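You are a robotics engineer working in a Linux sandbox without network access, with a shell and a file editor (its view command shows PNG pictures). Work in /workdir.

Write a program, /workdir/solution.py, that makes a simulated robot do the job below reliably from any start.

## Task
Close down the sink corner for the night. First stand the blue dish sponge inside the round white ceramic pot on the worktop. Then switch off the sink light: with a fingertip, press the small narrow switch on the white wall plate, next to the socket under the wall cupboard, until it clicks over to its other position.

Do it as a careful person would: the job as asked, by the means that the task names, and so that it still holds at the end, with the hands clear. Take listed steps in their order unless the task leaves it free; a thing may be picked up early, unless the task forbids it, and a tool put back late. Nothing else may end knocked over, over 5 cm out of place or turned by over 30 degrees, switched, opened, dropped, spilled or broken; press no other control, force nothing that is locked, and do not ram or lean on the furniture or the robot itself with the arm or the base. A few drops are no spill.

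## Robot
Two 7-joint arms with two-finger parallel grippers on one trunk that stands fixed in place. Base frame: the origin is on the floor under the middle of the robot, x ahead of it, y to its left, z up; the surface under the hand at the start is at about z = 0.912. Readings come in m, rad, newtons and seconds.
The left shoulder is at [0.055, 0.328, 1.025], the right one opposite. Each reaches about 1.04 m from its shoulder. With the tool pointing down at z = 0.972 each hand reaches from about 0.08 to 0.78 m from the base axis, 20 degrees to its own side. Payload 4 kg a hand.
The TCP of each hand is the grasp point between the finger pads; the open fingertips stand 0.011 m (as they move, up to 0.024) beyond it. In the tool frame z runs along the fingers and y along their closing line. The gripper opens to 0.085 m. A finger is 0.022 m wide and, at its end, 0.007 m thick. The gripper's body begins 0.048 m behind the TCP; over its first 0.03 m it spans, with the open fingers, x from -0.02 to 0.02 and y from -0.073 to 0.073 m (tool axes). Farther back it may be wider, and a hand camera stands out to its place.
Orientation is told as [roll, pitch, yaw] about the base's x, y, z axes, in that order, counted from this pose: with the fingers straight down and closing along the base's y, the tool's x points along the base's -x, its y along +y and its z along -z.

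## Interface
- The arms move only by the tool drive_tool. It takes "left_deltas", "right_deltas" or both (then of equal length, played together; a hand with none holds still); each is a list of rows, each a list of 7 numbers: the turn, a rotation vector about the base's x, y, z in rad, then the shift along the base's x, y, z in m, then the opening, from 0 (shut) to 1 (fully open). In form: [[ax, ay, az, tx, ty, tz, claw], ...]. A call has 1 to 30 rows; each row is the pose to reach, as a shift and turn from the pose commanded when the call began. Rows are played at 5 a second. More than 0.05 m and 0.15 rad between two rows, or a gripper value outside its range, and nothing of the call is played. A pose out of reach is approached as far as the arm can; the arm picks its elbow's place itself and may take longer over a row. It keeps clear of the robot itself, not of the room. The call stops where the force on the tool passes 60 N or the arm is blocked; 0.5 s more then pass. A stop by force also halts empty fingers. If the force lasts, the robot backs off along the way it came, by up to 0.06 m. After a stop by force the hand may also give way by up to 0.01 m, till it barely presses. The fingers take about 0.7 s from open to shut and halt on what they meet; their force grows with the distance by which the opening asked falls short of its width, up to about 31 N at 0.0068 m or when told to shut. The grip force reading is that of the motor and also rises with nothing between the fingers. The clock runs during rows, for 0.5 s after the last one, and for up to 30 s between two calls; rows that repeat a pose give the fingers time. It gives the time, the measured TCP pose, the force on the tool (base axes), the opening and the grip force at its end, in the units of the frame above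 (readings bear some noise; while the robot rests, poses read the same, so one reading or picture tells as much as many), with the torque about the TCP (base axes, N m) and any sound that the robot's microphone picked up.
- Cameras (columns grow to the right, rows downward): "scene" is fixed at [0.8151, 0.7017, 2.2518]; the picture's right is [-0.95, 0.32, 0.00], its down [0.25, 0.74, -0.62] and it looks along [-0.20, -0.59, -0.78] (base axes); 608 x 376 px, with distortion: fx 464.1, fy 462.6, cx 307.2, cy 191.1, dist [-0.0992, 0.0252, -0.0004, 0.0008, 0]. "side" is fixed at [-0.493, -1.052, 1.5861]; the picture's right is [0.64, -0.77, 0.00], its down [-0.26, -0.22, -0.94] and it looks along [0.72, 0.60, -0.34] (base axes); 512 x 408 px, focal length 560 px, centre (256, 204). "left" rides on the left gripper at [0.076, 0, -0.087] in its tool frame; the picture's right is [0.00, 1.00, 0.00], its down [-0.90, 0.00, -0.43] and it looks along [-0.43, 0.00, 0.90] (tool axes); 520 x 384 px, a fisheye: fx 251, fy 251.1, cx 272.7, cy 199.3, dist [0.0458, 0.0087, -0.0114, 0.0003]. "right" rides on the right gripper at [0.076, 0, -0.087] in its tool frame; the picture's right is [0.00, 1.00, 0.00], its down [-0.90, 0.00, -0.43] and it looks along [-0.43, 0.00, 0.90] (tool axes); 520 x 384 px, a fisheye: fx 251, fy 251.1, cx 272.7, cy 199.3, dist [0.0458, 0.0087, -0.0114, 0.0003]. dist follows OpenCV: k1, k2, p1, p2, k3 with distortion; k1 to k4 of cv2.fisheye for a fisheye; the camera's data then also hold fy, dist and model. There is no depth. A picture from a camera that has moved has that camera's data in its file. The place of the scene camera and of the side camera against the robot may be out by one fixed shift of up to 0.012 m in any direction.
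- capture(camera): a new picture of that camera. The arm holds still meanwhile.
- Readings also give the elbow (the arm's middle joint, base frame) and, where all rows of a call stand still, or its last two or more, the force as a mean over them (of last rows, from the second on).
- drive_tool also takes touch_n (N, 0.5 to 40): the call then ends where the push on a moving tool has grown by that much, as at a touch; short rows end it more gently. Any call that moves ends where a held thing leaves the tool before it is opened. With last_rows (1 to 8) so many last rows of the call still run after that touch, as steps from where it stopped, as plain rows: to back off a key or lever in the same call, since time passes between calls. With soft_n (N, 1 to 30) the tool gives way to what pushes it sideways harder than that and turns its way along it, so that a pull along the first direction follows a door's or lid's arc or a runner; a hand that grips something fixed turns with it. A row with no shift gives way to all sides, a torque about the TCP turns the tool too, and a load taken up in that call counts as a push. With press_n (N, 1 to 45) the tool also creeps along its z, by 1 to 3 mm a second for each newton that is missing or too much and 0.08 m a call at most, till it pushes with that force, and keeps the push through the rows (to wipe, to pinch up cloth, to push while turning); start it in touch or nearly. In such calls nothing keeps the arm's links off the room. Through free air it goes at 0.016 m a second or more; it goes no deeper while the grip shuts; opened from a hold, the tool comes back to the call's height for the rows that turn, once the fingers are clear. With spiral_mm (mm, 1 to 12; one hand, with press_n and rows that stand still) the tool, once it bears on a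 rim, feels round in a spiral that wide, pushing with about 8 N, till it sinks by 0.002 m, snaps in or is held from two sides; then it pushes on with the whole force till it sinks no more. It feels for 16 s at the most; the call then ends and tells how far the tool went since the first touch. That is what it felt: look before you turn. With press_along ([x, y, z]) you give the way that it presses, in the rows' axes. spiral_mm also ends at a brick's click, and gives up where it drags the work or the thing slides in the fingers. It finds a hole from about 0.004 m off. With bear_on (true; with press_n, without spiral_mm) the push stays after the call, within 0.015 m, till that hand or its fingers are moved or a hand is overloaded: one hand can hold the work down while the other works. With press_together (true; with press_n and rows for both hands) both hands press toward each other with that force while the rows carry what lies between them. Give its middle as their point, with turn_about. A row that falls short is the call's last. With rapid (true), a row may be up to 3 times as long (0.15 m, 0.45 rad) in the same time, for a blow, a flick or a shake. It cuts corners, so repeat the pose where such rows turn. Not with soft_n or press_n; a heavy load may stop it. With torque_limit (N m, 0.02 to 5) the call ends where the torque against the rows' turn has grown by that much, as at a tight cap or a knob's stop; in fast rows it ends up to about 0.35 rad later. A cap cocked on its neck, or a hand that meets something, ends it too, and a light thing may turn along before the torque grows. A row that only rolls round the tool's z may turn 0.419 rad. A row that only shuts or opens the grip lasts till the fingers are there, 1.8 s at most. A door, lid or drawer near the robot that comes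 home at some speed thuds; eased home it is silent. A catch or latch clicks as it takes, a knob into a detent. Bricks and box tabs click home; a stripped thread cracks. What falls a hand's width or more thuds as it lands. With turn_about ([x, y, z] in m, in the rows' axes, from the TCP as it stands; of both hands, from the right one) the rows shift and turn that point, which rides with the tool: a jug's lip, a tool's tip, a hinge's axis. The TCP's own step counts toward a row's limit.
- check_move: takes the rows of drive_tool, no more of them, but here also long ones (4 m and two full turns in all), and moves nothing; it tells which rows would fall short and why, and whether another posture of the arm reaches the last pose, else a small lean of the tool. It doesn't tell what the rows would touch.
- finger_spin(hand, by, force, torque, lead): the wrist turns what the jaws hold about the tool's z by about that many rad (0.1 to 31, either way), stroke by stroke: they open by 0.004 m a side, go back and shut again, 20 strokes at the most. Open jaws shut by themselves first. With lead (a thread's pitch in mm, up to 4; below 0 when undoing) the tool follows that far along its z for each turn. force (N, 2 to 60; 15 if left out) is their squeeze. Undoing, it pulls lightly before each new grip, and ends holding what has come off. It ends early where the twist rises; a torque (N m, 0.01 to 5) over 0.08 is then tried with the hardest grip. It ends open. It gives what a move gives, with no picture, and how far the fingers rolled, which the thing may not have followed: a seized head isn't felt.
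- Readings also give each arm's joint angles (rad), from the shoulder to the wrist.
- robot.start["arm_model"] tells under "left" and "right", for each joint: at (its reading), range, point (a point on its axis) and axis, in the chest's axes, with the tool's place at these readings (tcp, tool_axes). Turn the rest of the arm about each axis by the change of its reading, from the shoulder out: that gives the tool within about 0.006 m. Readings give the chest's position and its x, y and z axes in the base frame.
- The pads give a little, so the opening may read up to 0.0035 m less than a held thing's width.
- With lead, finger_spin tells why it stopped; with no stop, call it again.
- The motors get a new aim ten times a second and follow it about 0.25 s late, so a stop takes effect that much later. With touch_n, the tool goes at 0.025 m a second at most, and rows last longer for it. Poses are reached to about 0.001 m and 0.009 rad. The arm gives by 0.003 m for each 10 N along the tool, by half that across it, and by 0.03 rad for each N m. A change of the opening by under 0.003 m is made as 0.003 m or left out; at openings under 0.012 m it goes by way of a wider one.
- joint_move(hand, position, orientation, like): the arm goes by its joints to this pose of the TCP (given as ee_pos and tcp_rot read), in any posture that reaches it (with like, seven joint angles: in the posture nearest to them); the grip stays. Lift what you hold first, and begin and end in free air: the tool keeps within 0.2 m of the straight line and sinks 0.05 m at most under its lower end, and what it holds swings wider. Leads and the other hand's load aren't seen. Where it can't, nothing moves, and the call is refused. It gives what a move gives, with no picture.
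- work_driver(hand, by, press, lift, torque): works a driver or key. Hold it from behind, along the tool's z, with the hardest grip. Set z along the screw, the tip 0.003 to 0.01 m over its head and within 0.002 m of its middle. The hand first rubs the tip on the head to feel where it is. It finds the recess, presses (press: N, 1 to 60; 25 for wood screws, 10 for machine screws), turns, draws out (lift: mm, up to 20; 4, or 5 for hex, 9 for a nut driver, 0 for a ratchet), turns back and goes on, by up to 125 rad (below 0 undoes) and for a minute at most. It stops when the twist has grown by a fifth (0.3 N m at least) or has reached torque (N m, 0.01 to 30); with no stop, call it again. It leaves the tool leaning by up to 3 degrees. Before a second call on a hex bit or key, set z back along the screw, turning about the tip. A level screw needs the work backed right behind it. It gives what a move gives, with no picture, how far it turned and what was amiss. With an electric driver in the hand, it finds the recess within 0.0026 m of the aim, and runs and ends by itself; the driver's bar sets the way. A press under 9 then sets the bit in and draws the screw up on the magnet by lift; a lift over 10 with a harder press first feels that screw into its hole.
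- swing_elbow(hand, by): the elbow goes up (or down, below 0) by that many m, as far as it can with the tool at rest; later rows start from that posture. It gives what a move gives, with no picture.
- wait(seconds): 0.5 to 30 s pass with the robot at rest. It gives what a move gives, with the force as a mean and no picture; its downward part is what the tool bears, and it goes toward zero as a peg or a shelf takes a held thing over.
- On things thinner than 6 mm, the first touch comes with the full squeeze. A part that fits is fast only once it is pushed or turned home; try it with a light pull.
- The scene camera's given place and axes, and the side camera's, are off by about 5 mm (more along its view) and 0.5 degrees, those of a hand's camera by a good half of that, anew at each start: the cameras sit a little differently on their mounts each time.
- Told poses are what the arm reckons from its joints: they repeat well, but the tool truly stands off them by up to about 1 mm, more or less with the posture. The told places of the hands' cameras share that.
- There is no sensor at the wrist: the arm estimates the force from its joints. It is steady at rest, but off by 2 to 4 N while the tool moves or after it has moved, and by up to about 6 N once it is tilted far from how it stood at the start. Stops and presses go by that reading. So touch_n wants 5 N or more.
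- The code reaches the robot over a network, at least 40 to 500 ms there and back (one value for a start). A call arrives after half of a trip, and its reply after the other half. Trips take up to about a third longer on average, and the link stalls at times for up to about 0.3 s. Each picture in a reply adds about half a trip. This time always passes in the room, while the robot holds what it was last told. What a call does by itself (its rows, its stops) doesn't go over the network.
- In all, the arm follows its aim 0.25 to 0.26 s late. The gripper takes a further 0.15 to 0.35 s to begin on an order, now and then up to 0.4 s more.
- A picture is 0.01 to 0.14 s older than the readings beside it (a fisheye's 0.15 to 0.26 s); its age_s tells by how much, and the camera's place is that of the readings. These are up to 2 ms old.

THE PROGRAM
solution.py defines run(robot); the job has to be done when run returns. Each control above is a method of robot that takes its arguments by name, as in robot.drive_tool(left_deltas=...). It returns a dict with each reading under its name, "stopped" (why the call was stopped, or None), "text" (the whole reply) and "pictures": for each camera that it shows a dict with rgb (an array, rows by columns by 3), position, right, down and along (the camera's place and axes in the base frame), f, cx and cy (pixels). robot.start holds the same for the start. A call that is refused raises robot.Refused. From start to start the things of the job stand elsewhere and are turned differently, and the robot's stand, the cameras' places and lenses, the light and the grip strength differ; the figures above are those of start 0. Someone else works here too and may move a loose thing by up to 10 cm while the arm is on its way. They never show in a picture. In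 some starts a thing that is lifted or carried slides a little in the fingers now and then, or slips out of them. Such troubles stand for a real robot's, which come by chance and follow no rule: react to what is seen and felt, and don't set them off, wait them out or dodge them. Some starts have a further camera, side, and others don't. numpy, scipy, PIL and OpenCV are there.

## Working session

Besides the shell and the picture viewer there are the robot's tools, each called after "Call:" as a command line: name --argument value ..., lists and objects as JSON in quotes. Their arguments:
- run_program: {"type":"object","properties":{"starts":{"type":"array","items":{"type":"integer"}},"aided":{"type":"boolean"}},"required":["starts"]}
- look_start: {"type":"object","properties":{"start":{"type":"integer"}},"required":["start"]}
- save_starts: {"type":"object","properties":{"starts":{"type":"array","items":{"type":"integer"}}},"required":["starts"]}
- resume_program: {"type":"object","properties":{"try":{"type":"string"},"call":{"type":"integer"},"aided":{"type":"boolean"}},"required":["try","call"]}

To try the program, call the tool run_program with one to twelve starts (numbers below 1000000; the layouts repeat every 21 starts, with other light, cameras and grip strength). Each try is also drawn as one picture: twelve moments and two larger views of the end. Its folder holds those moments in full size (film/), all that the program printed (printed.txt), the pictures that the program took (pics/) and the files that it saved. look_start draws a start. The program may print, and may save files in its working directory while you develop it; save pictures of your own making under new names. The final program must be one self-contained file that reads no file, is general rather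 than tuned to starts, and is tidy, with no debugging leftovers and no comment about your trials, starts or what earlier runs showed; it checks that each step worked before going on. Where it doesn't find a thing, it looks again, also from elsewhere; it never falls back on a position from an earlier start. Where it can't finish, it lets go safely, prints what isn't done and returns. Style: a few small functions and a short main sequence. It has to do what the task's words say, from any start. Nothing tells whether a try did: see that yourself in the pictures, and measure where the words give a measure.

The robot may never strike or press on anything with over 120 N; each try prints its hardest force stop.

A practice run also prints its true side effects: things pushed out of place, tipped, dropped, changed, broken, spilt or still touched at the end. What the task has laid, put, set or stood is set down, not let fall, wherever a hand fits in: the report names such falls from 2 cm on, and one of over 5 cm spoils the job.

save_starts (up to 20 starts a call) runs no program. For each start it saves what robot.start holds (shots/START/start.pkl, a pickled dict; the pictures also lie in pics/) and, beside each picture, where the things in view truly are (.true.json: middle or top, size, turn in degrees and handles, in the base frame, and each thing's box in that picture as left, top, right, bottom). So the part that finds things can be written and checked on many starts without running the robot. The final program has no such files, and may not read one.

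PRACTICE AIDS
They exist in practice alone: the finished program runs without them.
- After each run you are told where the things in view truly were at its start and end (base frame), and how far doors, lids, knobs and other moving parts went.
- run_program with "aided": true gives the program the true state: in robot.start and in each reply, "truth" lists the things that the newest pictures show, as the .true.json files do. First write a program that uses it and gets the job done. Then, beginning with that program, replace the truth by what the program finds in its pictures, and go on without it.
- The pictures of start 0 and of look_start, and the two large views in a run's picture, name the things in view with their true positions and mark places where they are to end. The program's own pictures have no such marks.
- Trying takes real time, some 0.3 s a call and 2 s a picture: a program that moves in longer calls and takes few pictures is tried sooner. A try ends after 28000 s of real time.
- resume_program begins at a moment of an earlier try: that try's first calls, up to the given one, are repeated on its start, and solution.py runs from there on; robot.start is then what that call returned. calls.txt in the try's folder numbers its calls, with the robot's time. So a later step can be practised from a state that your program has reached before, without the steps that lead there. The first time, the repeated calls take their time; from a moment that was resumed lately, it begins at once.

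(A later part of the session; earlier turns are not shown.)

```bash
cd /workdir; mkdir -p dev; cat > dev/survey.py <<'E'
import pickle, json, glob, numpy as np, cv2, sys
for i in range(40):
    s=pickle.load(open(f'shots/{i}/start.pkl','rb'))
    T={}
    for f in glob.glob(f'shots/{i}/pics/*.true.json'):
        for t in json.load(open(f))['things']:
            T.setdefault(t['name'],t)
    print(i, list(s['pictures']), 'L',s['left_ee_pos'],'R',s['right_ee_pos'])
    for n in T:
        if any(k in n for k in ['sponge','switch','pot','socket','cup']): print('    ',{k:v for k,v in T[n].items() if k!='box'})
    print('     others:',[n for n in T])
E
python3 dev/survey.py
```

```text
0 ['scene', 'right', 'left', 'side'] L [0.3738, 0.3354, 1.1295] R [0.1637, -0.6556, 1.1291]
     {'name': 'dish sponge', 'centre': [0.365, -0.621, 0.958], 'corners': [[0.372, -0.654, 0.994], [0.377, -0.59, 0.994], [0.358, -0.588, 0.925], [0.352, -0.652, 0.926]], 'top_z': 1.004}
     others: ['dish sponge', 'burner grate', 'faucet spout', 'front left burner knob', 'left tip-out tray', 'rear left burner knob', 'paper towel roll', 'dish soap pump']
1 ['scene', 'right', 'left', 'side'] L [0.374, 0.3348, 1.1297] R [0.3738, -0.3355, 1.129]
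     {'name': 'dish sponge', 'centre': [0.387, 0.079, 0.958], 'corners': [[0.413, 0.058, 0.991], [0.377, 0.111, 0.99], [0.361, 0.1, 0.924], [0.396, 0.047, 0.926]], 'top_z': 1.004}
     {'name': 'sink light switch', 'centre': [0.967, 0.129, 1.197], 'handles': [[0.962, 0.129, 1.199]], 'moves': 'turns', 'axis': [0.01, 1.0, 0.0], 'pivot': [0.976, 0.129, 1.193], 'now': 25.0, 'shut_open': [-25.0, 25.0]}
     others: ['dish sponge', 'sink light switch', 'burner grate', 'rear left burner knob', 'front left burner knob', 'oven knob', 'kettle lid', 'stove kettle', 'right tip-out tray', 'rear right burner knob']
2 ['scene', 'right', 'left', 'side'] L [0.3736, 0.3353, 1.1292] R [0.1639, -0.6555, 1.1301]
     {'name': 'dish sponge', 'centre': [0.455, -0.642, 0.958], 'corners': [[0.488, -0.646, 0.994], [0.485, -0.627, 0.925], [0.422, -0.638, 0.926], [0.425, -0.657, 0.994]], 'top_z': 1.004}
     {'name': 'sponge pot', 'top': [0.348, -0.451, 0.948], 'size': [0.096, 0.063], 'yaw': 115.0}
     {'name': 'sink light switch', 'centre': [0.859, -0.468, 1.197], 'handles': [[0.853, -0.468, 1.199]], 'moves': 'turns', 'axis': [-0.02, 1.0, 0.0], 'pivot': [0.868, -0.468, 1.193], 'now': 25.0, 'shut_open': [-25.0, 25.0]}
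     others: ['dish sponge', 'sponge pot', 'sink light switch', 'faucet spout', 'front left burner knob', 'burner grate', 'left tip-out tray', 'dish soap pump', 'paper towel roll', 'dish soap bottle', 'rear left burner knob']
3 ['scene', 'right', 'left', 'side'] L [0.3733, 0.3351, 1.1293] R [0.3728, -0.3356, 1.129]
     {'name': 'dish sponge', 'centre': [0.474, -0.668, 0.958], 'corners': [[0.483, -0.636, 0.926], [0.464, -0.636, 0.994], [0.464, -0.7, 0.994], [0.484, -0.7, 0.925]], 'top_z': 1.004}
     {'name': 'sink light switch', 'centre': [0.936, -0.467, 1.197], 'handles': [[0.931, -0.468, 1.199]], 'moves': 'turns', 'axis': [-0.09, 1.0, 0.0], 'pivot': [0.945, -0.467, 1.193], 'now': 25.0, 'shut_open': [-25.0, 25.0]}
     {'name': 'sponge pot', 'centre': [0.539, -0.403, 0.964], 'size': [0.14, 0.091, 0.104], 'yaw': 15.0, 'tilt': 0, 'foot_top_z': [0.912, 1.016]}
     others: ['dish sponge', 'sink light switch', 'sponge pot', 'paper towel roll', 'faucet spout', 'left tip-out tray', 'right tip-out tray', 'dish soap bottle', 'top kitchen drawer']
4 ['scene', 'right', 'left', 'side'] L [0.3735, 0.3354, 1.1293] R [0.373, -0.3352, 1.1288]
     {'name': 'dish sponge', 'centre': [0.318, -0.449, 0.958], 'corners': [[0.349, -0.462, 0.991], [0.299, -0.421, 0.926], [0.287, -0.436, 0.924], [0.336, -0.477, 0.994]], 'top_z': 1.004}
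     {'name': 'sink light switch', 'centre': [0.89, -0.572, 1.197], 'handles': [[0.884, -0.571, 1.199]], 'moves': 'turns', 'axis': [0.09, 1.0, 0.0], 'pivot': [0.899, -0.572, 1.193], 'now': 25.0, 'shut_open': [-25.0, 25.0]}
     {'name': 'sponge pot', 'centre': [0.662, -0.542, 0.964], 'size': [0.14, 0.091, 0.104], 'yaw': 119.0, 'tilt': 0, 'foot_top_z': [0.912, 1.016]}
     others: ['dish sponge', 'sink light switch', 'paper towel roll', 'left tip-out tray', 'sponge pot', 'right tip-out tray', 'faucet spout', 'top kitchen drawer']
5 ['scene', 'right', 'left', 'side'] L [0.3741, 0.3352, 1.1296] R [0.3737, -0.3352, 1.1292]
     {'name': 'dish sponge', 'centre': [0.551, -0.111, 0.958], 'corners': [[0.583, -0.102, 0.994], [0.52, -0.1, 0.994], [0.519, -0.12, 0.925], [0.583, -0.122, 0.926]], 'top_z': 1.004}
     {'name': 'sink light switch', 'centre': [1.023, 0.033, 1.197], 'handles': [[1.018, 0.033, 1.199]], 'moves': 'turns', 'axis': [-0.03, 1.0, 0.0], 'pivot': [1.032, 0.033, 1.193], 'now': 25.0, 'shut_open': [-25.0, 25.0]}
     others: ['dish sponge', 'sink light switch', 'burner grate', 'front left burner knob', 'rear left burner knob', 'right tip-out tray', 'oven knob']
6 ['scene', 'right', 'left', 'side'] L [0.3736, 0.3352, 1.1294] R [0.3732, -0.3346, 1.1295]
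     {'name': 'dish sponge', 'centre': [0.361, -0.388, 0.958], 'corners': [[0.388, -0.367, 0.926], [0.371, -0.356, 0.994], [0.334, -0.408, 0.994], [0.351, -0.419, 0.925]], 'top_z': 1.004}
     {'name': 'sponge pot', 'top': [0.537, -0.283, 0.948], 'size': [0.096, 0.063], 'yaw': -146.0}
     others: ['dish sponge', 'sponge pot', 'faucet spout', 'dish soap pump', 'faucet lever', 'dish soap bottle']
7 ['scene', 'right', 'left', 'side'] L [0.3736, 0.3354, 1.1293] R [0.1732, -0.6549, 1.1289]
     {'name': 'dish sponge', 'centre': [0.213, -0.63, 0.958], 'corners': [[0.229, -0.661, 0.994], [0.218, -0.598, 0.994], [0.198, -0.601, 0.926], [0.209, -0.664, 0.926]], 'top_z': 1.004}
     {'name': 'sponge pot', 'top': [0.712, -0.473, 0.948], 'size': [0.096, 0.063], 'yaw': 95.0}
     others: ['dish sponge', 'sponge pot', 'paper towel roll', 'faucet spout', 'dish soap pump', 'dish soap bottle', 'burner grate', 'dishwasher tablet', 'left tip-out tray', 'front left burner knob', 'top kitchen drawer']
8 ['scene', 'right', 'left', 'side'] L [0.3735, 0.3351, 1.1294] R [0.3742, -0.335, 1.1292]
     {'name': 'dish sponge', 'centre': [0.36, -0.477, 0.958], 'corners': [[0.394, -0.473, 0.994], [0.331, -0.462, 0.926], [0.328, -0.482, 0.926], [0.391, -0.492, 0.99]], 'top_z': 1.004}
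     {'name': 'sink light switch', 'centre': [0.953, -0.361, 1.197], 'handles': [[0.948, -0.362, 1.199]], 'moves': 'turns', 'axis': [-0.04, 1.0, 0.0], 'pivot': [0.962, -0.361, 1.193], 'now': 25.0, 'shut_open': [-25.0, 25.0]}
     {'name': 'sponge pot', 'centre': [0.555, -0.471, 0.964], 'size': [0.14, 0.091, 0.104], 'yaw': 163.0, 'tilt': 0, 'foot_top_z': [0.912, 1.016]}
     others: ['dish sponge', 'sink light switch', 'sponge pot', 'faucet spout', 'left tip-out tray', 'top kitchen drawer']
9 ['scene', 'right', 'left', 'side'] L [0.3737, 0.3356, 1.1297] R [0.3734, -0.3355, 1.1294]
     {'name': 'dish sponge', 'centre': [0.585, 0.069, 0.958], 'corners': [[0.614, 0.053, 0.925], [0.57, 0.1, 0.926], [0.556, 0.086, 0.994], [0.599, 0.04, 0.994]], 'top_z': 1.004}
     {'name': 'sink light switch', 'centre': [1.037, 0.015, 1.197], 'handles': [[1.032, 0.015, 1.199]], 'moves': 'turns', 'axis': [-0.01, 1.0, 0.0], 'pivot': [1.046, 0.015, 1.193], 'now': 25.0, 'shut_open': [-25.0, 25.0]}
     others: ['dish sponge', 'sink light switch', 'burner grate', 'front left burner knob', 'rear left burner knob', 'right tip-out tray', 'oven knob']
10 ['scene', 'right', 'left', 'side'] L [0.3735, 0.3354, 1.1292] R [0.174, -0.6553, 1.1289]
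     {'name': 'dish sponge', 'centre': [0.609, -0.519, 0.958], 'corners': [[0.629, -0.545, 0.925], [0.608, -0.485, 0.926], [0.59, -0.491, 0.994], [0.61, -0.552, 0.994]], 'top_z': 1.004}
     {'name': 'sponge pot', 'top': [0.541, -0.301, 0.948], 'size': [0.096, 0.063], 'yaw': 119.0}
     {'name': 'sink light switch', 'centre': [0.988, -0.417, 1.197], 'handles': [[0.982, -0.417, 1.199]], 'moves': 'turns', 'axis': [-0.02, 1.0, 0.0], 'pivot': [0.997, -0.417, 1.193], 'now': 25.0, 'shut_open': [-25.0, 25.0]}
     others: ['dish sponge', 'sponge pot', 'sink light switch', 'left tip-out tray', 'front left burner knob', 'faucet spout', 'burner grate', 'rear left burner knob']
11 ['scene', 'right', 'left', 'side'] L [0.3738, 0.3351, 1.1293] R [0.3742, -0.3354, 1.1295]
     {'name': 'dish sponge', 'centre': [0.536, -0.066, 0.958], 'corners': [[0.566, -0.082, 0.994], [0.521, -0.037, 0.994], [0.507, -0.051, 0.925], [0.552, -0.096, 0.926]], 'top_z': 1.004}
     {'name': 'sponge pot', 'top': [0.695, -0.113, 0.948], 'size': [0.096, 0.063], 'yaw': 162.0}
     {'name': 'sink light switch', 'centre': [0.976, -0.038, 1.197], 'handles': [[0.97, -0.037, 1.199]], 'moves': 'turns', 'axis': [0.11, 0.99, 0.0], 'pivot': [0.985, -0.039, 1.193], 'now': 25.0, 'shut_open': [-25.0, 25.0]}
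     others: ['dish sponge', 'sponge pot', 'sink light switch', 'burner grate', 'front left burner knob', 'rear left burner knob', 'right tip-out tray', 'kettle lid', 'stove kettle', 'oven knob']
12 ['scene', 'right', 'left', 'side'] L [0.3741, 0.336, 1.1288] R [0.3735, -0.3351, 1.1294]
     {'name': 'dish sponge', 'centre': [0.49, -0.313, 0.958], 'corners': [[0.508, -0.285, 0.994], [0.49, -0.28, 0.925], [0.471, -0.341, 0.926], [0.49, -0.347, 0.994]], 'top_z': 1.004}
     {'name': 'sink light switch', 'centre': [0.863, -0.35, 1.197], 'handles': [[0.857, -0.35, 1.199]], 'moves': 'turns', 'axis': [-0.04, 1.0, 0.0], 'pivot': [0.872, -0.35, 1.193], 'now': 25.0, 'shut_open': [-25.0, 25.0]}
     {'name': 'sponge pot', 'centre': [0.587, -0.51, 0.964], 'size': [0.14, 0.091, 0.104], 'yaw': 23.0, 'tilt': 0, 'foot_top_z': [0.912, 1.016]}
     others: ['dish sponge', 'sink light switch', 'faucet spout', 'sponge pot', 'faucet lever', 'dish soap bottle']
13 ['scene', 'right', 'left', 'side'] L [0.3736, 0.3353, 1.1295] R [0.4988, -0.3356, 1.1296]
     {'name': 'dish sponge', 'centre': [0.585, -0.172, 0.958], 'corners': [[0.605, -0.199, 0.994], [0.583, -0.139, 0.994], [0.565, -0.145, 0.925], [0.586, -0.205, 0.926]], 'top_z': 1.004}
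     {'name': 'sponge pot', 'top': [0.964, -0.117, 0.948], 'size': [0.096, 0.063], 'yaw': -139.0}
     {'name': 'sink light switch', 'centre': [1.041, -0.079, 1.197], 'handles': [[1.035, -0.079, 1.199]], 'moves': 'turns', 'axis': [-0.03, 1.0, 0.0], 'pivot': [1.05, -0.078, 1.193], 'now': 25.0, 'shut_open': [-25.0, 25.0]}
     others: ['dish sponge', 'sponge pot', 'sink light switch', 'burner grate', 'front left burner knob', 'right tip-out tray', 'rear left burner knob', 'kettle lid', 'stove kettle', 'top kitchen drawer']
14 ['scene', 'right', 'left', 'side'] L [0.3739, 0.3355, 1.129] R [0.3738, -0.3356, 1.1291]
     {'name': 'dish sponge', 'centre': [0.327, -0.288, 0.958], 'corners': [[0.347, -0.261, 0.926], [0.329, -0.254, 0.994], [0.307, -0.314, 0.994], [0.325, -0.321, 0.925]], 'top_z': 1.004}
     {'name': 'sponge pot', 'top': [0.743, -0.404, 0.948], 'size': [0.096, 0.063], 'yaw': 149.0}
     {'name': 'sink light switch', 'centre': [0.9, -0.259, 1.197], 'handles': [[0.895, -0.259, 1.199]], 'moves': 'turns', 'axis': [-0.12, 0.99, 0.0], 'pivot': [0.909, -0.258, 1.193], 'now': 25.0, 'shut_open': [-25.0, 25.0]}
     others: ['dish sponge', 'sponge pot', 'sink light switch', 'faucet spout', 'top kitchen drawer', 'faucet lever', 'dish soap pump', 'burner grate', 'left tip-out tray', 'dish soap bottle']
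15 ['scene', 'right', 'left', 'side'] L [0.3736, 0.3355, 1.1291] R [0.3738, -0.3353, 1.1295]
     {'name': 'dish sponge', 'centre': [0.595, -0.411, 0.958], 'corners': [[0.611, -0.382, 0.994], [0.591, -0.378, 0.925], [0.579, -0.441, 0.926], [0.598, -0.445, 0.994]], 'top_z': 1.004}
     {'name': 'sink light switch', 'centre': [0.977, -0.411, 1.197], 'handles': [[0.971, -0.411, 1.199]], 'moves': 'turns', 'axis': [-0.1, 1.0, 0.0], 'pivot': [0.986, -0.41, 1.193], 'now': 25.0, 'shut_open': [-25.0, 25.0]}
     {'name': 'sponge pot', 'centre': [0.444, -0.519, 0.964], 'size': [0.14, 0.091, 0.104], 'yaw': -58.0, 'tilt': 0, 'foot_top_z': [0.912, 1.016]}
     others: ['dish sponge', 'sink light switch', 'sponge pot', 'faucet spout', 'left tip-out tray', 'paper towel roll', 'right tip-out tray', 'top kitchen drawer', 'dish soap pump']
16 ['scene', 'right', 'left', 'side'] L [0.3738, 0.3354, 1.1291] R [0.3742, -0.3351, 1.1295]
     {'name': 'dish sponge', 'centre': [0.493, -0.045, 0.958], 'corners': [[0.523, -0.031, 0.994], [0.509, -0.016, 0.925], [0.462, -0.059, 0.926], [0.476, -0.074, 0.994]], 'top_z': 1.004}
     {'name': 'sponge pot', 'top': [0.623, -0.101, 0.948], 'size': [0.096, 0.063], 'yaw': 168.0}
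     {'name': 'sink light switch', 'centre': [0.884, -0.055, 1.197], 'handles': [[0.878, -0.055, 1.199]], 'moves': 'turns', 'axis': [-0.03, 1.0, 0.0], 'pivot': [0.893, -0.055, 1.193], 'now': 25.0, 'shut_open': [-25.0, 25.0]}
     others: ['dish sponge', 'sponge pot', 'sink light switch', 'burner grate', 'front left burner knob', 'stove kettle', 'right tip-out tray', 'rear left burner knob', 'faucet spout', 'top kitchen drawer']
17 ['scene', 'right', 'left', 'side'] L [0.373, 0.336, 1.1287] R [0.3736, -0.3351, 1.1294]
     {'name': 'dish sponge', 'centre': [0.574, 0.047, 0.958], 'corners': [[0.607, 0.05, 0.925], [0.544, 0.063, 0.926], [0.54, 0.044, 0.994], [0.602, 0.03, 0.994]], 'top_z': 1.004}
     {'name': 'sponge pot', 'top': [0.566, 0.219, 0.948], 'size': [0.096, 0.063], 'yaw': -167.0}
     {'name': 'sink light switch', 'centre': [0.97, 0.142, 1.197], 'handles': [[0.964, 0.142, 1.199]], 'moves': 'turns', 'axis': [0.01, 1.0, 0.0], 'pivot': [0.979, 0.142, 1.193], 'now': 25.0, 'shut_open': [-25.0, 25.0]}
     others: ['dish sponge', 'sponge pot', 'sink light switch', 'burner grate', 'rear left burner knob', 'front left burner knob', 'oven knob', 'kettle lid', 'right tip-out tray', 'stove kettle', 'rear right burner knob']
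18 ['scene', 'right', 'left', 'side'] L [0.374, 0.3352, 1.1295] R [0.3741, -0.3352, 1.1296]
     {'name': 'dish sponge', 'centre': [0.442, 0.011, 0.958], 'corners': [[0.472, -0.004, 0.994], [0.426, 0.04, 0.994], [0.412, 0.026, 0.925], [0.458, -0.018, 0.926]], 'top_z': 1.004}
     {'name': 'sponge pot', 'top': [0.878, 0.109, 0.948], 'size': [0.096, 0.063], 'yaw': -68.0}
     {'name': 'sink light switch', 'centre': [1.007, 0.027, 1.197], 'handles': [[1.001, 0.027, 1.199]], 'moves': 'turns', 'axis': [0.03, 1.0, 0.0], 'pivot': [1.016, 0.027, 1.193], 'now': 25.0, 'shut_open': [-25.0, 25.0]}
     others: ['dish sponge', 'sponge pot', 'sink light switch', 'burner grate', 'front left burner knob', 'rear left burner knob', 'right tip-out tray', 'oven knob', 'kettle lid', 'stove kettle']
19 ['scene', 'right', 'left', 'side'] L [0.373, 0.336, 1.1289] R [0.3741, -0.3351, 1.1291]
     {'name': 'dish sponge', 'centre': [0.528, -0.034, 0.958], 'corners': [[0.56, -0.025, 0.926], [0.549, -0.008, 0.994], [0.496, -0.043, 0.994], [0.507, -0.06, 0.925]], 'top_z': 1.004}
     {'name': 'sponge pot', 'top': [0.534, 0.242, 0.948], 'size': [0.096, 0.063], 'yaw': -26.0}
     {'name': 'sink light switch', 'centre': [1.0, 0.125, 1.197], 'handles': [[0.995, 0.125, 1.199]], 'moves': 'turns', 'axis': [0.0, 1.0, 0.0], 'pivot': [1.009, 0.125, 1.193], 'now': 25.0, 'shut_open': [-25.0, 25.0]}
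     others: ['dish sponge', 'sponge pot', 'sink light switch', 'burner grate', 'rear left burner knob', 'front left burner knob', 'oven knob', 'right tip-out tray', 'rear right burner knob', 'kettle lid', 'stove kettle']
20 ['scene', 'right', 'left', 'side'] L [0.3736, 0.3353, 1.1291] R [0.1637, -0.656, 1.129]
     {'name': 'dish sponge', 'centre': [0.276, -0.526, 0.958], 'corners': [[0.288, -0.557, 0.994], [0.285, -0.494, 0.994], [0.265, -0.495, 0.925], [0.269, -0.558, 0.926]], 'top_z': 1.004}
     {'name': 'sponge pot', 'top': [0.693, -0.451, 0.948], 'size': [0.096, 0.063], 'yaw': 81.0}
     others: ['dish sponge', 'sponge pot', 'paper towel roll', 'faucet spout', 'burner grate', 'left tip-out tray', 'front left burner knob', 'dish soap pump', 'top kitchen drawer', 'dish soap bottle', 'rear left burner knob']
21 ['scene', 'right', 'left', 'side'] L [0.3736, 0.3352, 1.1294] R [0.1636, -0.6556, 1.1292]
     {'name': 'dish sponge', 'centre': [0.365, -0.621, 0.958], 'corners': [[0.372, -0.654, 0.994], [0.377, -0.59, 0.994], [0.358, -0.588, 0.925], [0.352, -0.652, 0.926]], 'top_z': 1.004}
     others: ['dish sponge', 'burner grate', 'faucet spout', 'front left burner knob', 'rear left burner knob', 'left tip-out tray', 'paper towel roll', 'dish soap pump']
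22 ['scene', 'right', 'left', 'side'] L [0.3738, 0.3354, 1.1288] R [0.3735, -0.3354, 1.1296]
     {'name': 'dish sponge', 'centre': [0.387, 0.079, 0.958], 'corners': [[0.413, 0.058, 0.991], [0.377, 0.111, 0.99], [0.361, 0.1, 0.924], [0.396, 0.047, 0.926]], 'top_z': 1.004}
     {'name': 'sink light switch', 'centre': [0.967, 0.129, 1.197], 'handles': [[0.962, 0.129, 1.199]], 'moves': 'turns', 'axis': [0.01, 1.0, 0.0], 'pivot': [0.976, 0.129, 1.193], 'now': 25.0, 'shut_open': [-25.0, 25.0]}
     others: ['dish sponge', 'sink light switch', 'burner grate', 'rear left burner knob', 'front left burner knob', 'oven knob', 'kettle lid', 'right tip-out tray', 'stove kettle', 'rear right burner knob']
23 ['scene', 'right', 'left', 'side'] L [0.3731, 0.3349, 1.1295] R [0.3734, -0.3362, 1.1295]
     {'name': 'dish sponge', 'centre': [0.455, -0.642, 0.958], 'corners': [[0.488, -0.646, 0.994], [0.485, -0.627, 0.925], [0.422, -0.638, 0.926], [0.425, -0.657, 0.994]], 'top_z': 1.004}
     {'name': 'sponge pot', 'top': [0.348, -0.451, 0.948], 'size': [0.096, 0.063], 'yaw': 115.0}
     {'name': 'sink light switch', 'centre': [0.859, -0.468, 1.197], 'handles': [[0.853, -0.468, 1.199]], 'moves': 'turns', 'axis': [-0.02, 1.0, 0.0], 'pivot': [0.868, -0.468, 1.193], 'now': 25.0, 'shut_open': [-25.0, 25.0]}
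     others: ['dish sponge', 'sponge pot', 'sink light switch', 'faucet spout', 'left tip-out tray', 'dish soap pump', 'paper towel roll', 'dish soap bottle', 'top kitchen drawer', 'right tip-out tray']
24 ['scene', 'right', 'left', 'side'] L [0.3736, 0.3351, 1.1289] R [0.3735, -0.3362, 1.1292]
     {'name': 'dish sponge', 'centre': [0.474, -0.668, 0.958], 'corners': [[0.483, -0.636, 0.926], [0.464, -0.636, 0.994], [0.464, -0.7, 0.994], [0.484, -0.7, 0.925]], 'top_z': 1.004}
     {'name': 'sponge pot', 'top': [0.539, -0.403, 0.948], 'size': [0.096, 0.063], 'yaw': 15.0}
     {'name': 'sink light switch', 'centre': [0.936, -0.467, 1.197], 'handles': [[0.931, -0.468, 1.199]], 'moves': 'turns', 'axis': [-0.09, 1.0, 0.0], 'pivot': [0.945, -0.467, 1.193], 'now': 25.0, 'shut_open': [-25.0, 25.0]}
     others: ['dish sponge', 'sponge pot', 'sink light switch', 'paper towel roll', 'faucet spout', 'left tip-out tray', 'right tip-out tray', 'dish soap pump', 'dish soap bottle', 'top kitchen drawer']
25 ['scene', 'right', 'left', 'side'] L [0.3733, 0.3356, 1.1293] R [0.3737, -0.3353, 1.1291]
     {'name': 'dish sponge', 'centre': [0.318, -0.449, 0.958], 'corners': [[0.349, -0.462, 0.991], [0.299, -0.421, 0.926], [0.287, -0.436, 0.924], [0.336, -0.477, 0.994]], 'top_z': 1.004}
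     {'name': 'sink light switch', 'centre': [0.89, -0.572, 1.197], 'handles': [[0.884, -0.571, 1.199]], 'moves': 'turns', 'axis': [0.09, 1.0, 0.0], 'pivot': [0.899, -0.572, 1.193], 'now': 25.0, 'shut_open': [-25.0, 25.0]}
     {'name': 'sponge pot', 'centre': [0.662, -0.542, 0.964], 'size': [0.14, 0.091, 0.104], 'yaw': 119.0, 'tilt': 0, 'foot_top_z': [0.912, 1.016]}
     others: ['dish sponge', 'sink light switch', 'paper towel roll', 'left tip-out tray', 'sponge pot', 'right tip-out tray', 'faucet spout', 'top kitchen drawer']
26 ['scene', 'right', 'left', 'side'] L [0.3736, 0.3355, 1.1298] R [0.3735, -0.3356, 1.1292]
     {'name': 'dish sponge', 'centre': [0.551, -0.111, 0.958], 'corners': [[0.583, -0.102, 0.994], [0.52, -0.1, 0.994], [0.519, -0.12, 0.925], [0.583, -0.122, 0.926]], 'top_z': 1.004}
     {'name': 'sink light switch', 'centre': [1.023, 0.033, 1.197], 'handles': [[1.018, 0.033, 1.199]], 'moves': 'turns', 'axis': [-0.03, 1.0, 0.0], 'pivot': [1.032, 0.033, 1.193], 'now': 25.0, 'shut_open': [-25.0, 25.0]}
     others: ['dish sponge', 'sink light switch', 'burner grate', 'front left burner knob', 'rear left burner knob', 'right tip-out tray', 'oven knob']
27 ['scene', 'right', 'left', 'side'] L [0.3734, 0.3355, 1.1294] R [0.3739, -0.3359, 1.1295]
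     {'name': 'dish sponge', 'centre': [0.361, -0.388, 0.958], 'corners': [[0.388, -0.367, 0.926], [0.371, -0.356, 0.994], [0.334, -0.408, 0.994], [0.351, -0.419, 0.925]], 'top_z': 1.004}
     {'name': 'sponge pot', 'top': [0.537, -0.283, 0.948], 'size': [0.096, 0.063], 'yaw': -146.0}
     {'name': 'sink light switch', 'centre': [0.811, -0.356, 1.197], 'handles': [[0.805, -0.356, 1.199]], 'moves': 'turns', 'axis': [-0.01, 1.0, 0.0], 'pivot': [0.82, -0.356, 1.193], 'now': 25.0, 'shut_open': [-25.0, 25.0]}
     others: ['dish sponge', 'sponge pot', 'sink light switch', 'faucet spout', 'top kitchen drawer', 'dish soap pump', 'faucet lever', 'dish soap bottle', 'left tip-out tray']
28 ['scene', 'right', 'left', 'side'] L [0.3736, 0.3352, 1.1295] R [0.1736, -0.6551, 1.1289]
     {'name': 'dish sponge', 'centre': [0.213, -0.63, 0.958], 'corners': [[0.229, -0.661, 0.994], [0.218, -0.598, 0.994], [0.198, -0.601, 0.926], [0.209, -0.664, 0.926]], 'top_z': 1.004}
     {'name': 'sponge pot', 'top': [0.712, -0.473, 0.948], 'size': [0.096, 0.063], 'yaw': 95.0}
     {'name': 'sink light switch', 'centre': [0.809, -0.561, 1.197], 'handles': [[0.804, -0.561, 1.199]], 'moves': 'turns', 'axis': [-0.01, 1.0, 0.0], 'pivot': [0.818, -0.561, 1.193], 'now': 25.0, 'shut_open': [-25.0, 25.0]}
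     others: ['dish sponge', 'sponge pot', 'sink light switch', 'paper towel roll', 'faucet spout', 'dish soap bottle', 'burner grate', 'left tip-out tray', 'front left burner knob', 'top kitchen drawer', 'dishwasher tablet']
29 ['scene', 'right', 'left', 'side'] L [0.3738, 0.3352, 1.1292] R [0.3741, -0.3356, 1.1291]
     {'name': 'dish sponge', 'centre': [0.36, -0.477, 0.958], 'corners': [[0.394, -0.473, 0.994], [0.331, -0.462, 0.926], [0.328, -0.482, 0.926], [0.391, -0.492, 0.99]], 'top_z': 1.004}
     {'name': 'sink light switch', 'centre': [0.953, -0.361, 1.197], 'handles': [[0.948, -0.362, 1.199]], 'moves': 'turns', 'axis': [-0.04, 1.0, 0.0], 'pivot': [0.962, -0.361, 1.193], 'now': 25.0, 'shut_open': [-25.0, 25.0]}
     {'name': 'sponge pot', 'centre': [0.555, -0.471, 0.964], 'size': [0.14, 0.091, 0.104], 'yaw': 163.0, 'tilt': 0, 'foot_top_z': [0.912, 1.016]}
     others: ['dish sponge', 'sink light switch', 'sponge pot', 'faucet spout', 'left tip-out tray', 'top kitchen drawer']
30 ['scene', 'right', 'left', 'side'] L [0.3735, 0.3352, 1.1296] R [0.3736, -0.3354, 1.1291]
     {'name': 'dish sponge', 'centre': [0.585, 0.069, 0.958], 'corners': [[0.614, 0.053, 0.925], [0.57, 0.1, 0.926], [0.556, 0.086, 0.994], [0.599, 0.04, 0.994]], 'top_z': 1.004}
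     {'name': 'sponge pot', 'top': [0.706, 0.085, 0.948], 'size': [0.096, 0.063], 'yaw': -83.0}
     {'name': 'sink light switch', 'centre': [1.037, 0.015, 1.197], 'handles': [[1.032, 0.015, 1.199]], 'moves': 'turns', 'axis': [-0.01, 1.0, 0.0], 'pivot': [1.046, 0.015, 1.193], 'now': 25.0, 'shut_open': [-25.0, 25.0]}
     others: ['dish sponge', 'sponge pot', 'sink light switch', 'burner grate', 'front left burner knob', 'rear left burner knob', 'right tip-out tray', 'oven knob']
31 ['scene', 'right', 'left', 'side'] L [0.3732, 0.3347, 1.1297] R [0.1744, -0.6578, 1.1292]
     {'name': 'dish sponge', 'centre': [0.609, -0.519, 0.958], 'corners': [[0.629, -0.545, 0.925], [0.608, -0.485, 0.926], [0.59, -0.491, 0.994], [0.61, -0.552, 0.994]], 'top_z': 1.004}
     {'name': 'sponge pot', 'top': [0.541, -0.301, 0.948], 'size': [0.096, 0.063], 'yaw': 119.0}
     others: ['dish sponge', 'sponge pot', 'left tip-out tray', 'front left burner knob', 'faucet spout', 'burner grate', 'rear left burner knob']
32 ['scene', 'right', 'left', 'side'] L [0.3737, 0.335, 1.1291] R [0.3736, -0.3349, 1.1292]
     {'name': 'dish sponge', 'centre': [0.536, -0.066, 0.958], 'corners': [[0.566, -0.082, 0.994], [0.521, -0.037, 0.994], [0.507, -0.051, 0.925], [0.552, -0.096, 0.926]], 'top_z': 1.004}
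     {'name': 'sink light switch', 'centre': [0.976, -0.038, 1.197], 'handles': [[0.97, -0.037, 1.199]], 'moves': 'turns', 'axis': [0.11, 0.99, 0.0], 'pivot': [0.985, -0.039, 1.193], 'now': 25.0, 'shut_open': [-25.0, 25.0]}
     {'name': 'sponge pot', 'centre': [0.695, -0.113, 0.964], 'size': [0.14, 0.091, 0.104], 'yaw': 162.0, 'tilt': 0, 'foot_top_z': [0.912, 1.016]}
     others: ['dish sponge', 'sink light switch', 'burner grate', 'front left burner knob', 'rear left burner knob', 'right tip-out tray', 'kettle lid', 'stove kettle', 'oven knob', 'sponge pot']
33 ['scene', 'right', 'left', 'side'] L [0.3738, 0.3352, 1.1293] R [0.3734, -0.3352, 1.1294]
     {'name': 'dish sponge', 'centre': [0.49, -0.313, 0.958], 'corners': [[0.508, -0.285, 0.994], [0.49, -0.28, 0.925], [0.471, -0.341, 0.926], [0.49, -0.347, 0.994]], 'top_z': 1.004}
     {'name': 'sink light switch', 'centre': [0.863, -0.35, 1.197], 'handles': [[0.857, -0.35, 1.199]], 'moves': 'turns', 'axis': [-0.04, 1.0, 0.0], 'pivot': [0.872, -0.35, 1.193], 'now': 25.0, 'shut_open': [-25.0, 25.0]}
     {'name': 'sponge pot', 'centre': [0.587, -0.51, 0.964], 'size': [0.14, 0.091, 0.104], 'yaw': 23.0, 'tilt': 0, 'foot_top_z': [0.912, 1.016]}
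     others: ['dish sponge', 'sink light switch', 'faucet spout', 'sponge pot', 'faucet lever', 'dish soap bottle']
34 ['scene', 'right', 'left', 'side'] L [0.3736, 0.3355, 1.1292] R [0.3736, -0.3356, 1.1296]
     {'name': 'dish sponge', 'centre': [0.585, -0.172, 0.958], 'corners': [[0.605, -0.199, 0.994], [0.583, -0.139, 0.994], [0.565, -0.145, 0.925], [0.586, -0.205, 0.926]], 'top_z': 1.004}
     {'name': 'sponge pot', 'top': [0.964, -0.117, 0.948], 'size': [0.096, 0.063], 'yaw': -139.0}
     {'name': 'sink light switch', 'centre': [1.041, -0.079, 1.197], 'handles': [[1.035, -0.079, 1.199]], 'moves': 'turns', 'axis': [-0.03, 1.0, 0.0], 'pivot': [1.05, -0.078, 1.193], 'now': 25.0, 'shut_open': [-25.0, 25.0]}
     others: ['dish sponge', 'sponge pot', 'sink light switch', 'burner grate', 'front left burner knob', 'right tip-out tray', 'rear left burner knob']
35 ['scene', 'right', 'left', 'side'] L [0.3738, 0.3352, 1.1294] R [0.3738, -0.3352, 1.1297]
     {'name': 'dish sponge', 'centre': [0.327, -0.288, 0.958], 'corners': [[0.347, -0.261, 0.926], [0.329, -0.254, 0.994], [0.307, -0.314, 0.994], [0.325, -0.321, 0.925]], 'top_z': 1.004}
     {'name': 'sponge pot', 'top': [0.743, -0.404, 0.948], 'size': [0.096, 0.063], 'yaw': 149.0}
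     {'name': 'sink light switch', 'centre': [0.9, -0.259, 1.197], 'handles': [[0.895, -0.259, 1.199]], 'moves': 'turns', 'axis': [-0.12, 0.99, 0.0], 'pivot': [0.909, -0.258, 1.193], 'now': 25.0, 'shut_open': [-25.0, 25.0]}
     others: ['dish sponge', 'sponge pot', 'sink light switch', 'faucet spout', 'top kitchen drawer', 'faucet lever', 'dish soap pump', 'burner grate', 'left tip-out tray', 'dish soap bottle']
36 ['scene', 'right', 'left', 'side'] L [0.3731, 0.3357, 1.1295] R [0.3737, -0.3353, 1.1293]
     {'name': 'dish sponge', 'centre': [0.595, -0.411, 0.958], 'corners': [[0.611, -0.382, 0.994], [0.591, -0.378, 0.925], [0.579, -0.441, 0.926], [0.598, -0.445, 0.994]], 'top_z': 1.004}
     {'name': 'sponge pot', 'centre': [0.444, -0.519, 0.964], 'size': [0.14, 0.091, 0.104], 'yaw': -58.0, 'tilt': 0, 'foot_top_z': [0.912, 1.016]}
     others: ['dish sponge', 'sponge pot', 'faucet spout', 'left tip-out tray', 'paper towel roll', 'right tip-out tray', 'top kitchen drawer', 'dish soap pump']
37 ['scene', 'right', 'left', 'side'] L [0.3736, 0.3352, 1.1297] R [0.3739, -0.3353, 1.1295]
     {'name': 'dish sponge', 'centre': [0.493, -0.045, 0.958], 'corners': [[0.523, -0.031, 0.994], [0.509, -0.016, 0.925], [0.462, -0.059, 0.926], [0.476, -0.074, 0.994]], 'top_z': 1.004}
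     {'name': 'sponge pot', 'top': [0.623, -0.101, 0.948], 'size': [0.096, 0.063], 'yaw': 168.0}
     {'name': 'sink light switch', 'centre': [0.884, -0.055, 1.197], 'handles': [[0.878, -0.055, 1.199]], 'moves': 'turns', 'axis': [-0.03, 1.0, 0.0], 'pivot': [0.893, -0.055, 1.193], 'now': 25.0, 'shut_open': [-25.0, 25.0]}
     others: ['dish sponge', 'sponge pot', 'sink light switch', 'burner grate', 'front left burner knob', 'kettle lid', 'stove kettle', 'right tip-out tray', 'rear left burner knob', 'faucet spout', 'top kitchen drawer']
38 ['scene', 'right', 'left', 'side'] L [0.3736, 0.3357, 1.1294] R [0.3737, -0.3356, 1.1292]
     {'name': 'dish sponge', 'centre': [0.574, 0.047, 0.958], 'corners': [[0.607, 0.05, 0.925], [0.544, 0.063, 0.926], [0.54, 0.044, 0.994], [0.602, 0.03, 0.994]], 'top_z': 1.004}
     {'name': 'sponge pot', 'top': [0.566, 0.219, 0.948], 'size': [0.096, 0.063], 'yaw': -167.0}
     {'name': 'sink light switch', 'centre': [0.97, 0.142, 1.197], 'handles': [[0.964, 0.142, 1.199]], 'moves': 'turns', 'axis': [0.01, 1.0, 0.0], 'pivot': [0.979, 0.142, 1.193], 'now': 25.0, 'shut_open': [-25.0, 25.0]}
     others: ['dish sponge', 'sponge pot', 'sink light switch', 'burner grate', 'rear left burner knob', 'front left burner knob', 'oven knob', 'kettle lid', 'right tip-out tray', 'stove kettle', 'rear right burner knob']
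39 ['scene', 'right', 'left', 'side'] L [0.3738, 0.335, 1.1293] R [0.3739, -0.3354, 1.1292]
     {'name': 'dish sponge', 'centre': [0.442, 0.011, 0.958], 'corners': [[0.472, -0.004, 0.994], [0.426, 0.04, 0.994], [0.412, 0.026, 0.925], [0.458, -0.018, 0.926]], 'top_z': 1.004}
     {'name': 'sponge pot', 'top': [0.878, 0.109, 0.948], 'size': [0.096, 0.063], 'yaw': -68.0}
     {'name': 'sink light switch', 'centre': [1.007, 0.027, 1.197], 'handles': [[1.001, 0.027, 1.199]], 'moves': 'turns', 'axis': [0.03, 1.0, 0.0], 'pivot': [1.016, 0.027, 1.193], 'now': 25.0, 'shut_open': [-25.0, 25.0]}
     others: ['dish sponge', 'sponge pot', 'sink light switch', 'burner grate', 'front left burner knob', 'rear left burner knob', 'right tip-out tray', 'oven knob', 'kettle lid', 'stove kettle']
```

```bash
cd /workdir; cat > dev/sheet.py <<'E'
import pickle, numpy as np, cv2, sys
def sheet(ims, cols, path, labels=None):
    h=max(i.shape[0] for i in ims); w=max(i.shape[1] for i in ims)
    rows=(len(ims)+cols-1)//cols
    S=np.zeros((rows*h,cols*w,3),np.uint8)
    for k,i in enumerate(ims):
        r,c=divmod(k,cols); S[r*h:r*h+i.shape[0],c*w:c*w+i.shape[1]]=i
        if labels: cv2.putText(S,str(labels[k]),(c*w+5,r*h+20),0,0.6,(255,255,0),2)
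    cv2.imwrite(path,S[...,::-1])
if __name__=='__main__':
    cam=sys.argv[1]; ids=list(map(int,sys.argv[3:]))
    ims=[pickle.load(open(f'shots/{i}/start.pkl','rb'))['pictures'][cam]['rgb'] for i in ids]
    sheet(ims,3,sys.argv[2],ids)
E
python3 dev/sheet.py scene dev/s1.png 2 3 4 5 6 7 8 9 10 11 12 13
python3 dev/sheet.py scene dev/s2.png 14 15 16 17 18 19 20 21 22 23 24 25
python3 dev/sheet.py side dev/s3.png 2 3 4 5 6 7 8 9 10 11 12 13
python3 - <<'E'
import pickle,numpy as np
for i in range(40):
    s=pickle.load(open(f'/workdir/shots/{i}/start.pkl','rb'))
    p=s['pictures']
    print(i,[(c,p[c]['position'].round(2).tolist(),p[c]['along'].round(2).tolist(),p[c]['f'],p[c]['rgb'].shape[:2]) for c in ('scene','side')], p['right']['f'],p['right']['rgb'].shape, p['right'].get('model'), p['scene'].get('model'))
E
```

```text
0 [('scene', [0.82, 0.7, 2.25], [-0.2, -0.59, -0.78], 464.1, (376, 608)), ('side', [-0.49, -1.05, 1.59], [0.72, 0.6, -0.34], 560.5, (408, 512))] 251.0 (384, 520, 3) fisheye radial
1 [('scene', [0.64, 0.65, 1.82], [0.02, -0.64, -0.77], 464.1, (376, 608)), ('side', [0.57, 1.57, 1.7], [-0.01, -0.95, -0.31], 560.5, (408, 512))] 251.0 (384, 520, 3) fisheye radial
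2 [('scene', [0.8, 0.68, 1.76], [-0.28, -0.77, -0.57], 426.8, (376, 608)), ('side', [0.18, -1.12, 1.49], [0.43, 0.82, -0.39], 442.7, (408, 512))] 251.0 (384, 520, 3) fisheye radial
3 [('scene', [0.48, 0.54, 1.94], [0.11, -0.77, -0.63], 464.1, (376, 608)), ('side', [-0.2, -0.69, 1.62], [0.72, 0.47, -0.51], 428.3, (408, 512))] 251.0 (384, 520, 3) fisheye radial
4 [('scene', [0.82, 0.51, 1.96], [-0.26, -0.61, -0.75], 393.4, (376, 608)), ('side', [0.01, -0.98, 1.46], [0.58, 0.74, -0.35], 423.0, (408, 512))] 251.0 (384, 520, 3) fisheye radial
5 [('scene', [0.69, 0.89, 2.1], [-0.01, -0.68, -0.73], 464.1, (376, 608)), ('side', [0.97, 0.78, 1.55], [-0.37, -0.83, -0.42], 440.1, (408, 512))] 251.0 (384, 520, 3) fisheye radial
6 [('scene', [0.43, 0.69, 1.79], [0.03, -0.75, -0.66], 371.2, (376, 608)), ('side', [0.52, 1.5, 1.87], [0.04, -0.93, -0.36], 560.5, (408, 512))] 251.0 (384, 520, 3) fisheye radial
7 [('scene', [0.64, 0.54, 1.92], [-0.12, -0.64, -0.76], 337.2, (376, 608)), ('side', [-0.51, -1.09, 1.6], [0.71, 0.59, -0.38], 560.5, (408, 512))] 251.0 (384, 520, 3) fisheye radial
8 [('scene', [0.88, 0.45, 1.93], [-0.26, -0.72, -0.64], 464.1, (376, 608)), ('side', [-0.09, -0.75, 1.48], [0.66, 0.63, -0.41], 411.5, (408, 512))] 251.0 (384, 520, 3) fisheye radial
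9 [('scene', [0.7, 0.76, 1.72], [-0.05, -0.8, -0.59], 461.1, (376, 608)), ('side', [0.34, -0.82, 1.36], [0.44, 0.88, -0.16], 560.5, (408, 512))] 251.0 (384, 520, 3) fisheye radial
10 [('scene', [0.93, 0.66, 1.85], [-0.33, -0.72, -0.61], 464.1, (376, 608)), ('side', [0.11, -1.12, 1.37], [0.52, 0.83, -0.21], 560.5, (408, 512))] 251.0 (384, 520, 3) fisheye radial
11 [('scene', [0.92, 0.69, 1.66], [-0.37, -0.78, -0.5], 464.1, (376, 608)), ('side', [0.98, 1.48, 1.78], [-0.22, -0.91, -0.34], 560.5, (408, 512))] 251.0 (384, 520, 3) fisheye radial
12 [('scene', [0.57, 0.72, 1.72], [-0.02, -0.9, -0.44], 464.1, (376, 608)), ('side', [-0.08, -0.72, 1.61], [0.71, 0.51, -0.49], 531.1, (408, 512))] 251.0 (384, 520, 3) fisheye radial
13 [('scene', [0.78, 0.59, 1.91], [-0.13, -0.62, -0.77], 464.1, (376, 608)), ('side', [0.43, -0.85, 1.36], [0.28, 0.94, -0.21], 492.5, (408, 512))] 251.0 (384, 520, 3) fisheye radial
14 [('scene', [0.58, 0.56, 2.0], [-0.07, -0.71, -0.7], 464.1, (376, 608)), ('side', [-0.58, -0.81, 1.64], [0.79, 0.5, -0.36], 560.5, (408, 512))] 251.0 (384, 520, 3) fisheye radial
15 [('scene', [0.89, 0.49, 1.94], [-0.3, -0.59, -0.75], 448.3, (376, 608)), ('side', [-0.49, -0.81, 1.6], [0.77, 0.52, -0.36], 560.5, (408, 512))] 251.0 (384, 520, 3) fisheye radial
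16 [('scene', [0.5, 0.62, 1.79], [0.07, -0.77, -0.64], 464.1, (376, 608)), ('side', [-0.06, 0.9, 1.68], [0.48, -0.77, -0.42], 560.5, (408, 512))] 251.0 (384, 520, 3) fisheye radial
17 [('scene', [0.82, 0.99, 1.92], [-0.15, -0.76, -0.63], 464.1, (376, 608)), ('side', [0.3, 1.16, 1.44], [0.38, -0.89, -0.24], 560.5, (408, 512))] 251.0 (384, 520, 3) fisheye radial
18 [('scene', [0.77, 0.64, 1.78], [-0.15, -0.7, -0.7], 449.6, (376, 608)), ('side', [-0.02, -1.48, 1.5], [0.36, 0.92, -0.18], 560.5, (408, 512))] 251.0 (384, 520, 3) fisheye radial
19 [('scene', [0.47, 1.03, 1.87], [0.13, -0.78, -0.61], 464.1, (376, 608)), ('side', [0.92, 0.81, 1.41], [-0.34, -0.9, -0.29], 423.2, (408, 512))] 251.0 (384, 520, 3) fisheye radial
20 [('scene', [0.69, 0.57, 1.87], [-0.19, -0.68, -0.71], 354.0, (376, 608)), ('side', [-0.46, -0.55, 1.39], [0.89, 0.32, -0.33], 412.5, (408, 512))] 251.0 (384, 520, 3) fisheye radial
21 [('scene', [0.86, 0.94, 1.97], [-0.25, -0.77, -0.58], 464.1, (376, 608)), ('side', [-0.41, -0.5, 1.53], [0.85, 0.27, -0.45], 402.5, (408, 512))] 251.0 (384, 520, 3) fisheye radial
22 [('scene', [0.65, 0.78, 1.65], [-0.01, -0.84, -0.55], 464.1, (376, 608)), ('side', [0.45, 1.57, 1.68], [0.07, -0.95, -0.3], 560.5, (408, 512))] 251.0 (384, 520, 3) fisheye radial
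23 [('scene', [0.54, 0.42, 2.01], [-0.05, -0.71, -0.7], 464.1, (376, 608)), ('side', [0.15, -1.04, 1.49], [0.4, 0.82, -0.42], 409.8, (408, 512))] 251.0 (384, 520, 3) fisheye radial
24 [('scene', [0.65, 0.46, 2.01], [-0.03, -0.72, -0.69], 464.1, (376, 608)), ('side', [-0.06, -0.85, 1.62], [0.59, 0.6, -0.54], 436.7, (408, 512))] 251.0 (384, 520, 3) fisheye radial
25 [('scene', [0.64, 0.72, 1.78], [-0.11, -0.79, -0.6], 377.2, (376, 608)), ('side', [-0.15, -1.26, 1.6], [0.56, 0.75, -0.36], 560.5, (408, 512))] 251.0 (384, 520, 3) fisheye radial
26 [('scene', [0.65, 0.64, 1.85], [0.02, -0.64, -0.77], 446.8, (376, 608)), ('side', [-0.02, 1.01, 1.5], [0.51, -0.83, -0.24], 560.5, (408, 512))] 251.0 (384, 520, 3) fisheye radial
27 [('scene', [0.38, 0.66, 1.81], [0.07, -0.84, -0.54], 464.1, (376, 608)), ('side', [-0.23, -1.02, 1.64], [0.59, 0.69, -0.41], 560.5, (408, 512))] 251.0 (384, 520, 3) fisheye radial
28 [('scene', [0.47, 0.49, 2.0], [0.03, -0.76, -0.65], 464.1, (376, 608)), ('side', [-0.21, -1.35, 1.43], [0.54, 0.8, -0.24], 560.5, (408, 512))] 251.0 (384, 520, 3) fisheye radial
29 [('scene', [0.77, 0.72, 1.67], [-0.22, -0.83, -0.52], 429.2, (376, 608)), ('side', [-0.54, -1.27, 1.79], [0.68, 0.61, -0.4], 560.5, (408, 512))] 251.0 (384, 520, 3) fisheye radial
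30 [('scene', [0.77, 0.69, 1.81], [-0.12, -0.72, -0.68], 464.1, (376, 608)), ('side', [0.32, -1.18, 1.43], [0.31, 0.93, -0.17], 560.5, (408, 512))] 251.0 (384, 520, 3) fisheye radial
31 [('scene', [0.67, 0.68, 1.9], [-0.06, -0.71, -0.7], 391.6, (376, 608)), ('side', [-0.34, -0.56, 1.65], [0.79, 0.34, -0.51], 442.4, (408, 512))] 251.0 (384, 520, 3) fisheye radial
32 [('scene', [0.61, 0.73, 1.69], [0.02, -0.81, -0.59], 419.7, (376, 608)), ('side', [0.26, -0.81, 1.43], [0.37, 0.89, -0.26], 560.5, (408, 512))] 251.0 (384, 520, 3) fisheye radial
33 [('scene', [0.73, 0.67, 1.77], [-0.2, -0.76, -0.62], 409.7, (376, 608)), ('side', [-0.15, -0.65, 1.59], [0.79, 0.41, -0.45], 550.4, (408, 512))] 251.0 (384, 520, 3) fisheye radial
34 [('scene', [0.73, 0.64, 1.87], [-0.08, -0.66, -0.74], 461.3, (376, 608)), ('side', [0.18, -0.7, 1.47], [0.64, 0.68, -0.35], 473.7, (408, 512))] 251.0 (384, 520, 3) fisheye radial
35 [('scene', [0.42, 0.7, 1.86], [0.06, -0.83, -0.56], 464.1, (376, 608)), ('side', [-0.48, -0.96, 1.58], [0.73, 0.6, -0.32], 560.5, (408, 512))] 251.0 (384, 520, 3) fisheye radial
36 [('scene', [0.7, 0.66, 1.83], [-0.11, -0.73, -0.67], 385.1, (376, 608)), ('side', [-0.24, -0.58, 1.5], [0.79, 0.47, -0.39], 451.8, (408, 512))] 251.0 (384, 520, 3) fisheye radial
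37 [('scene', [0.46, 0.55, 1.85], [0.11, -0.69, -0.71], 464.1, (376, 608)), ('side', [0.67, 1.55, 1.56], [-0.02, -0.98, -0.22], 560.5, (408, 512))] 251.0 (384, 520, 3) fisheye radial
38 [('scene', [0.65, 0.64, 1.82], [-0.01, -0.63, -0.77], 464.1, (376, 608)), ('side', [0.27, 1.11, 1.59], [0.4, -0.84, -0.37], 560.5, (408, 512))] 251.0 (384, 520, 3) fisheye radial
39 [('scene', [0.56, 0.85, 2.09], [0.04, -0.67, -0.74], 464.1, (376, 608)), ('side', [0.88, 0.75, 1.54], [-0.29, -0.84, -0.45], 423.4, (408, 512))] 251.0 (384, 520, 3) fisheye radial
```

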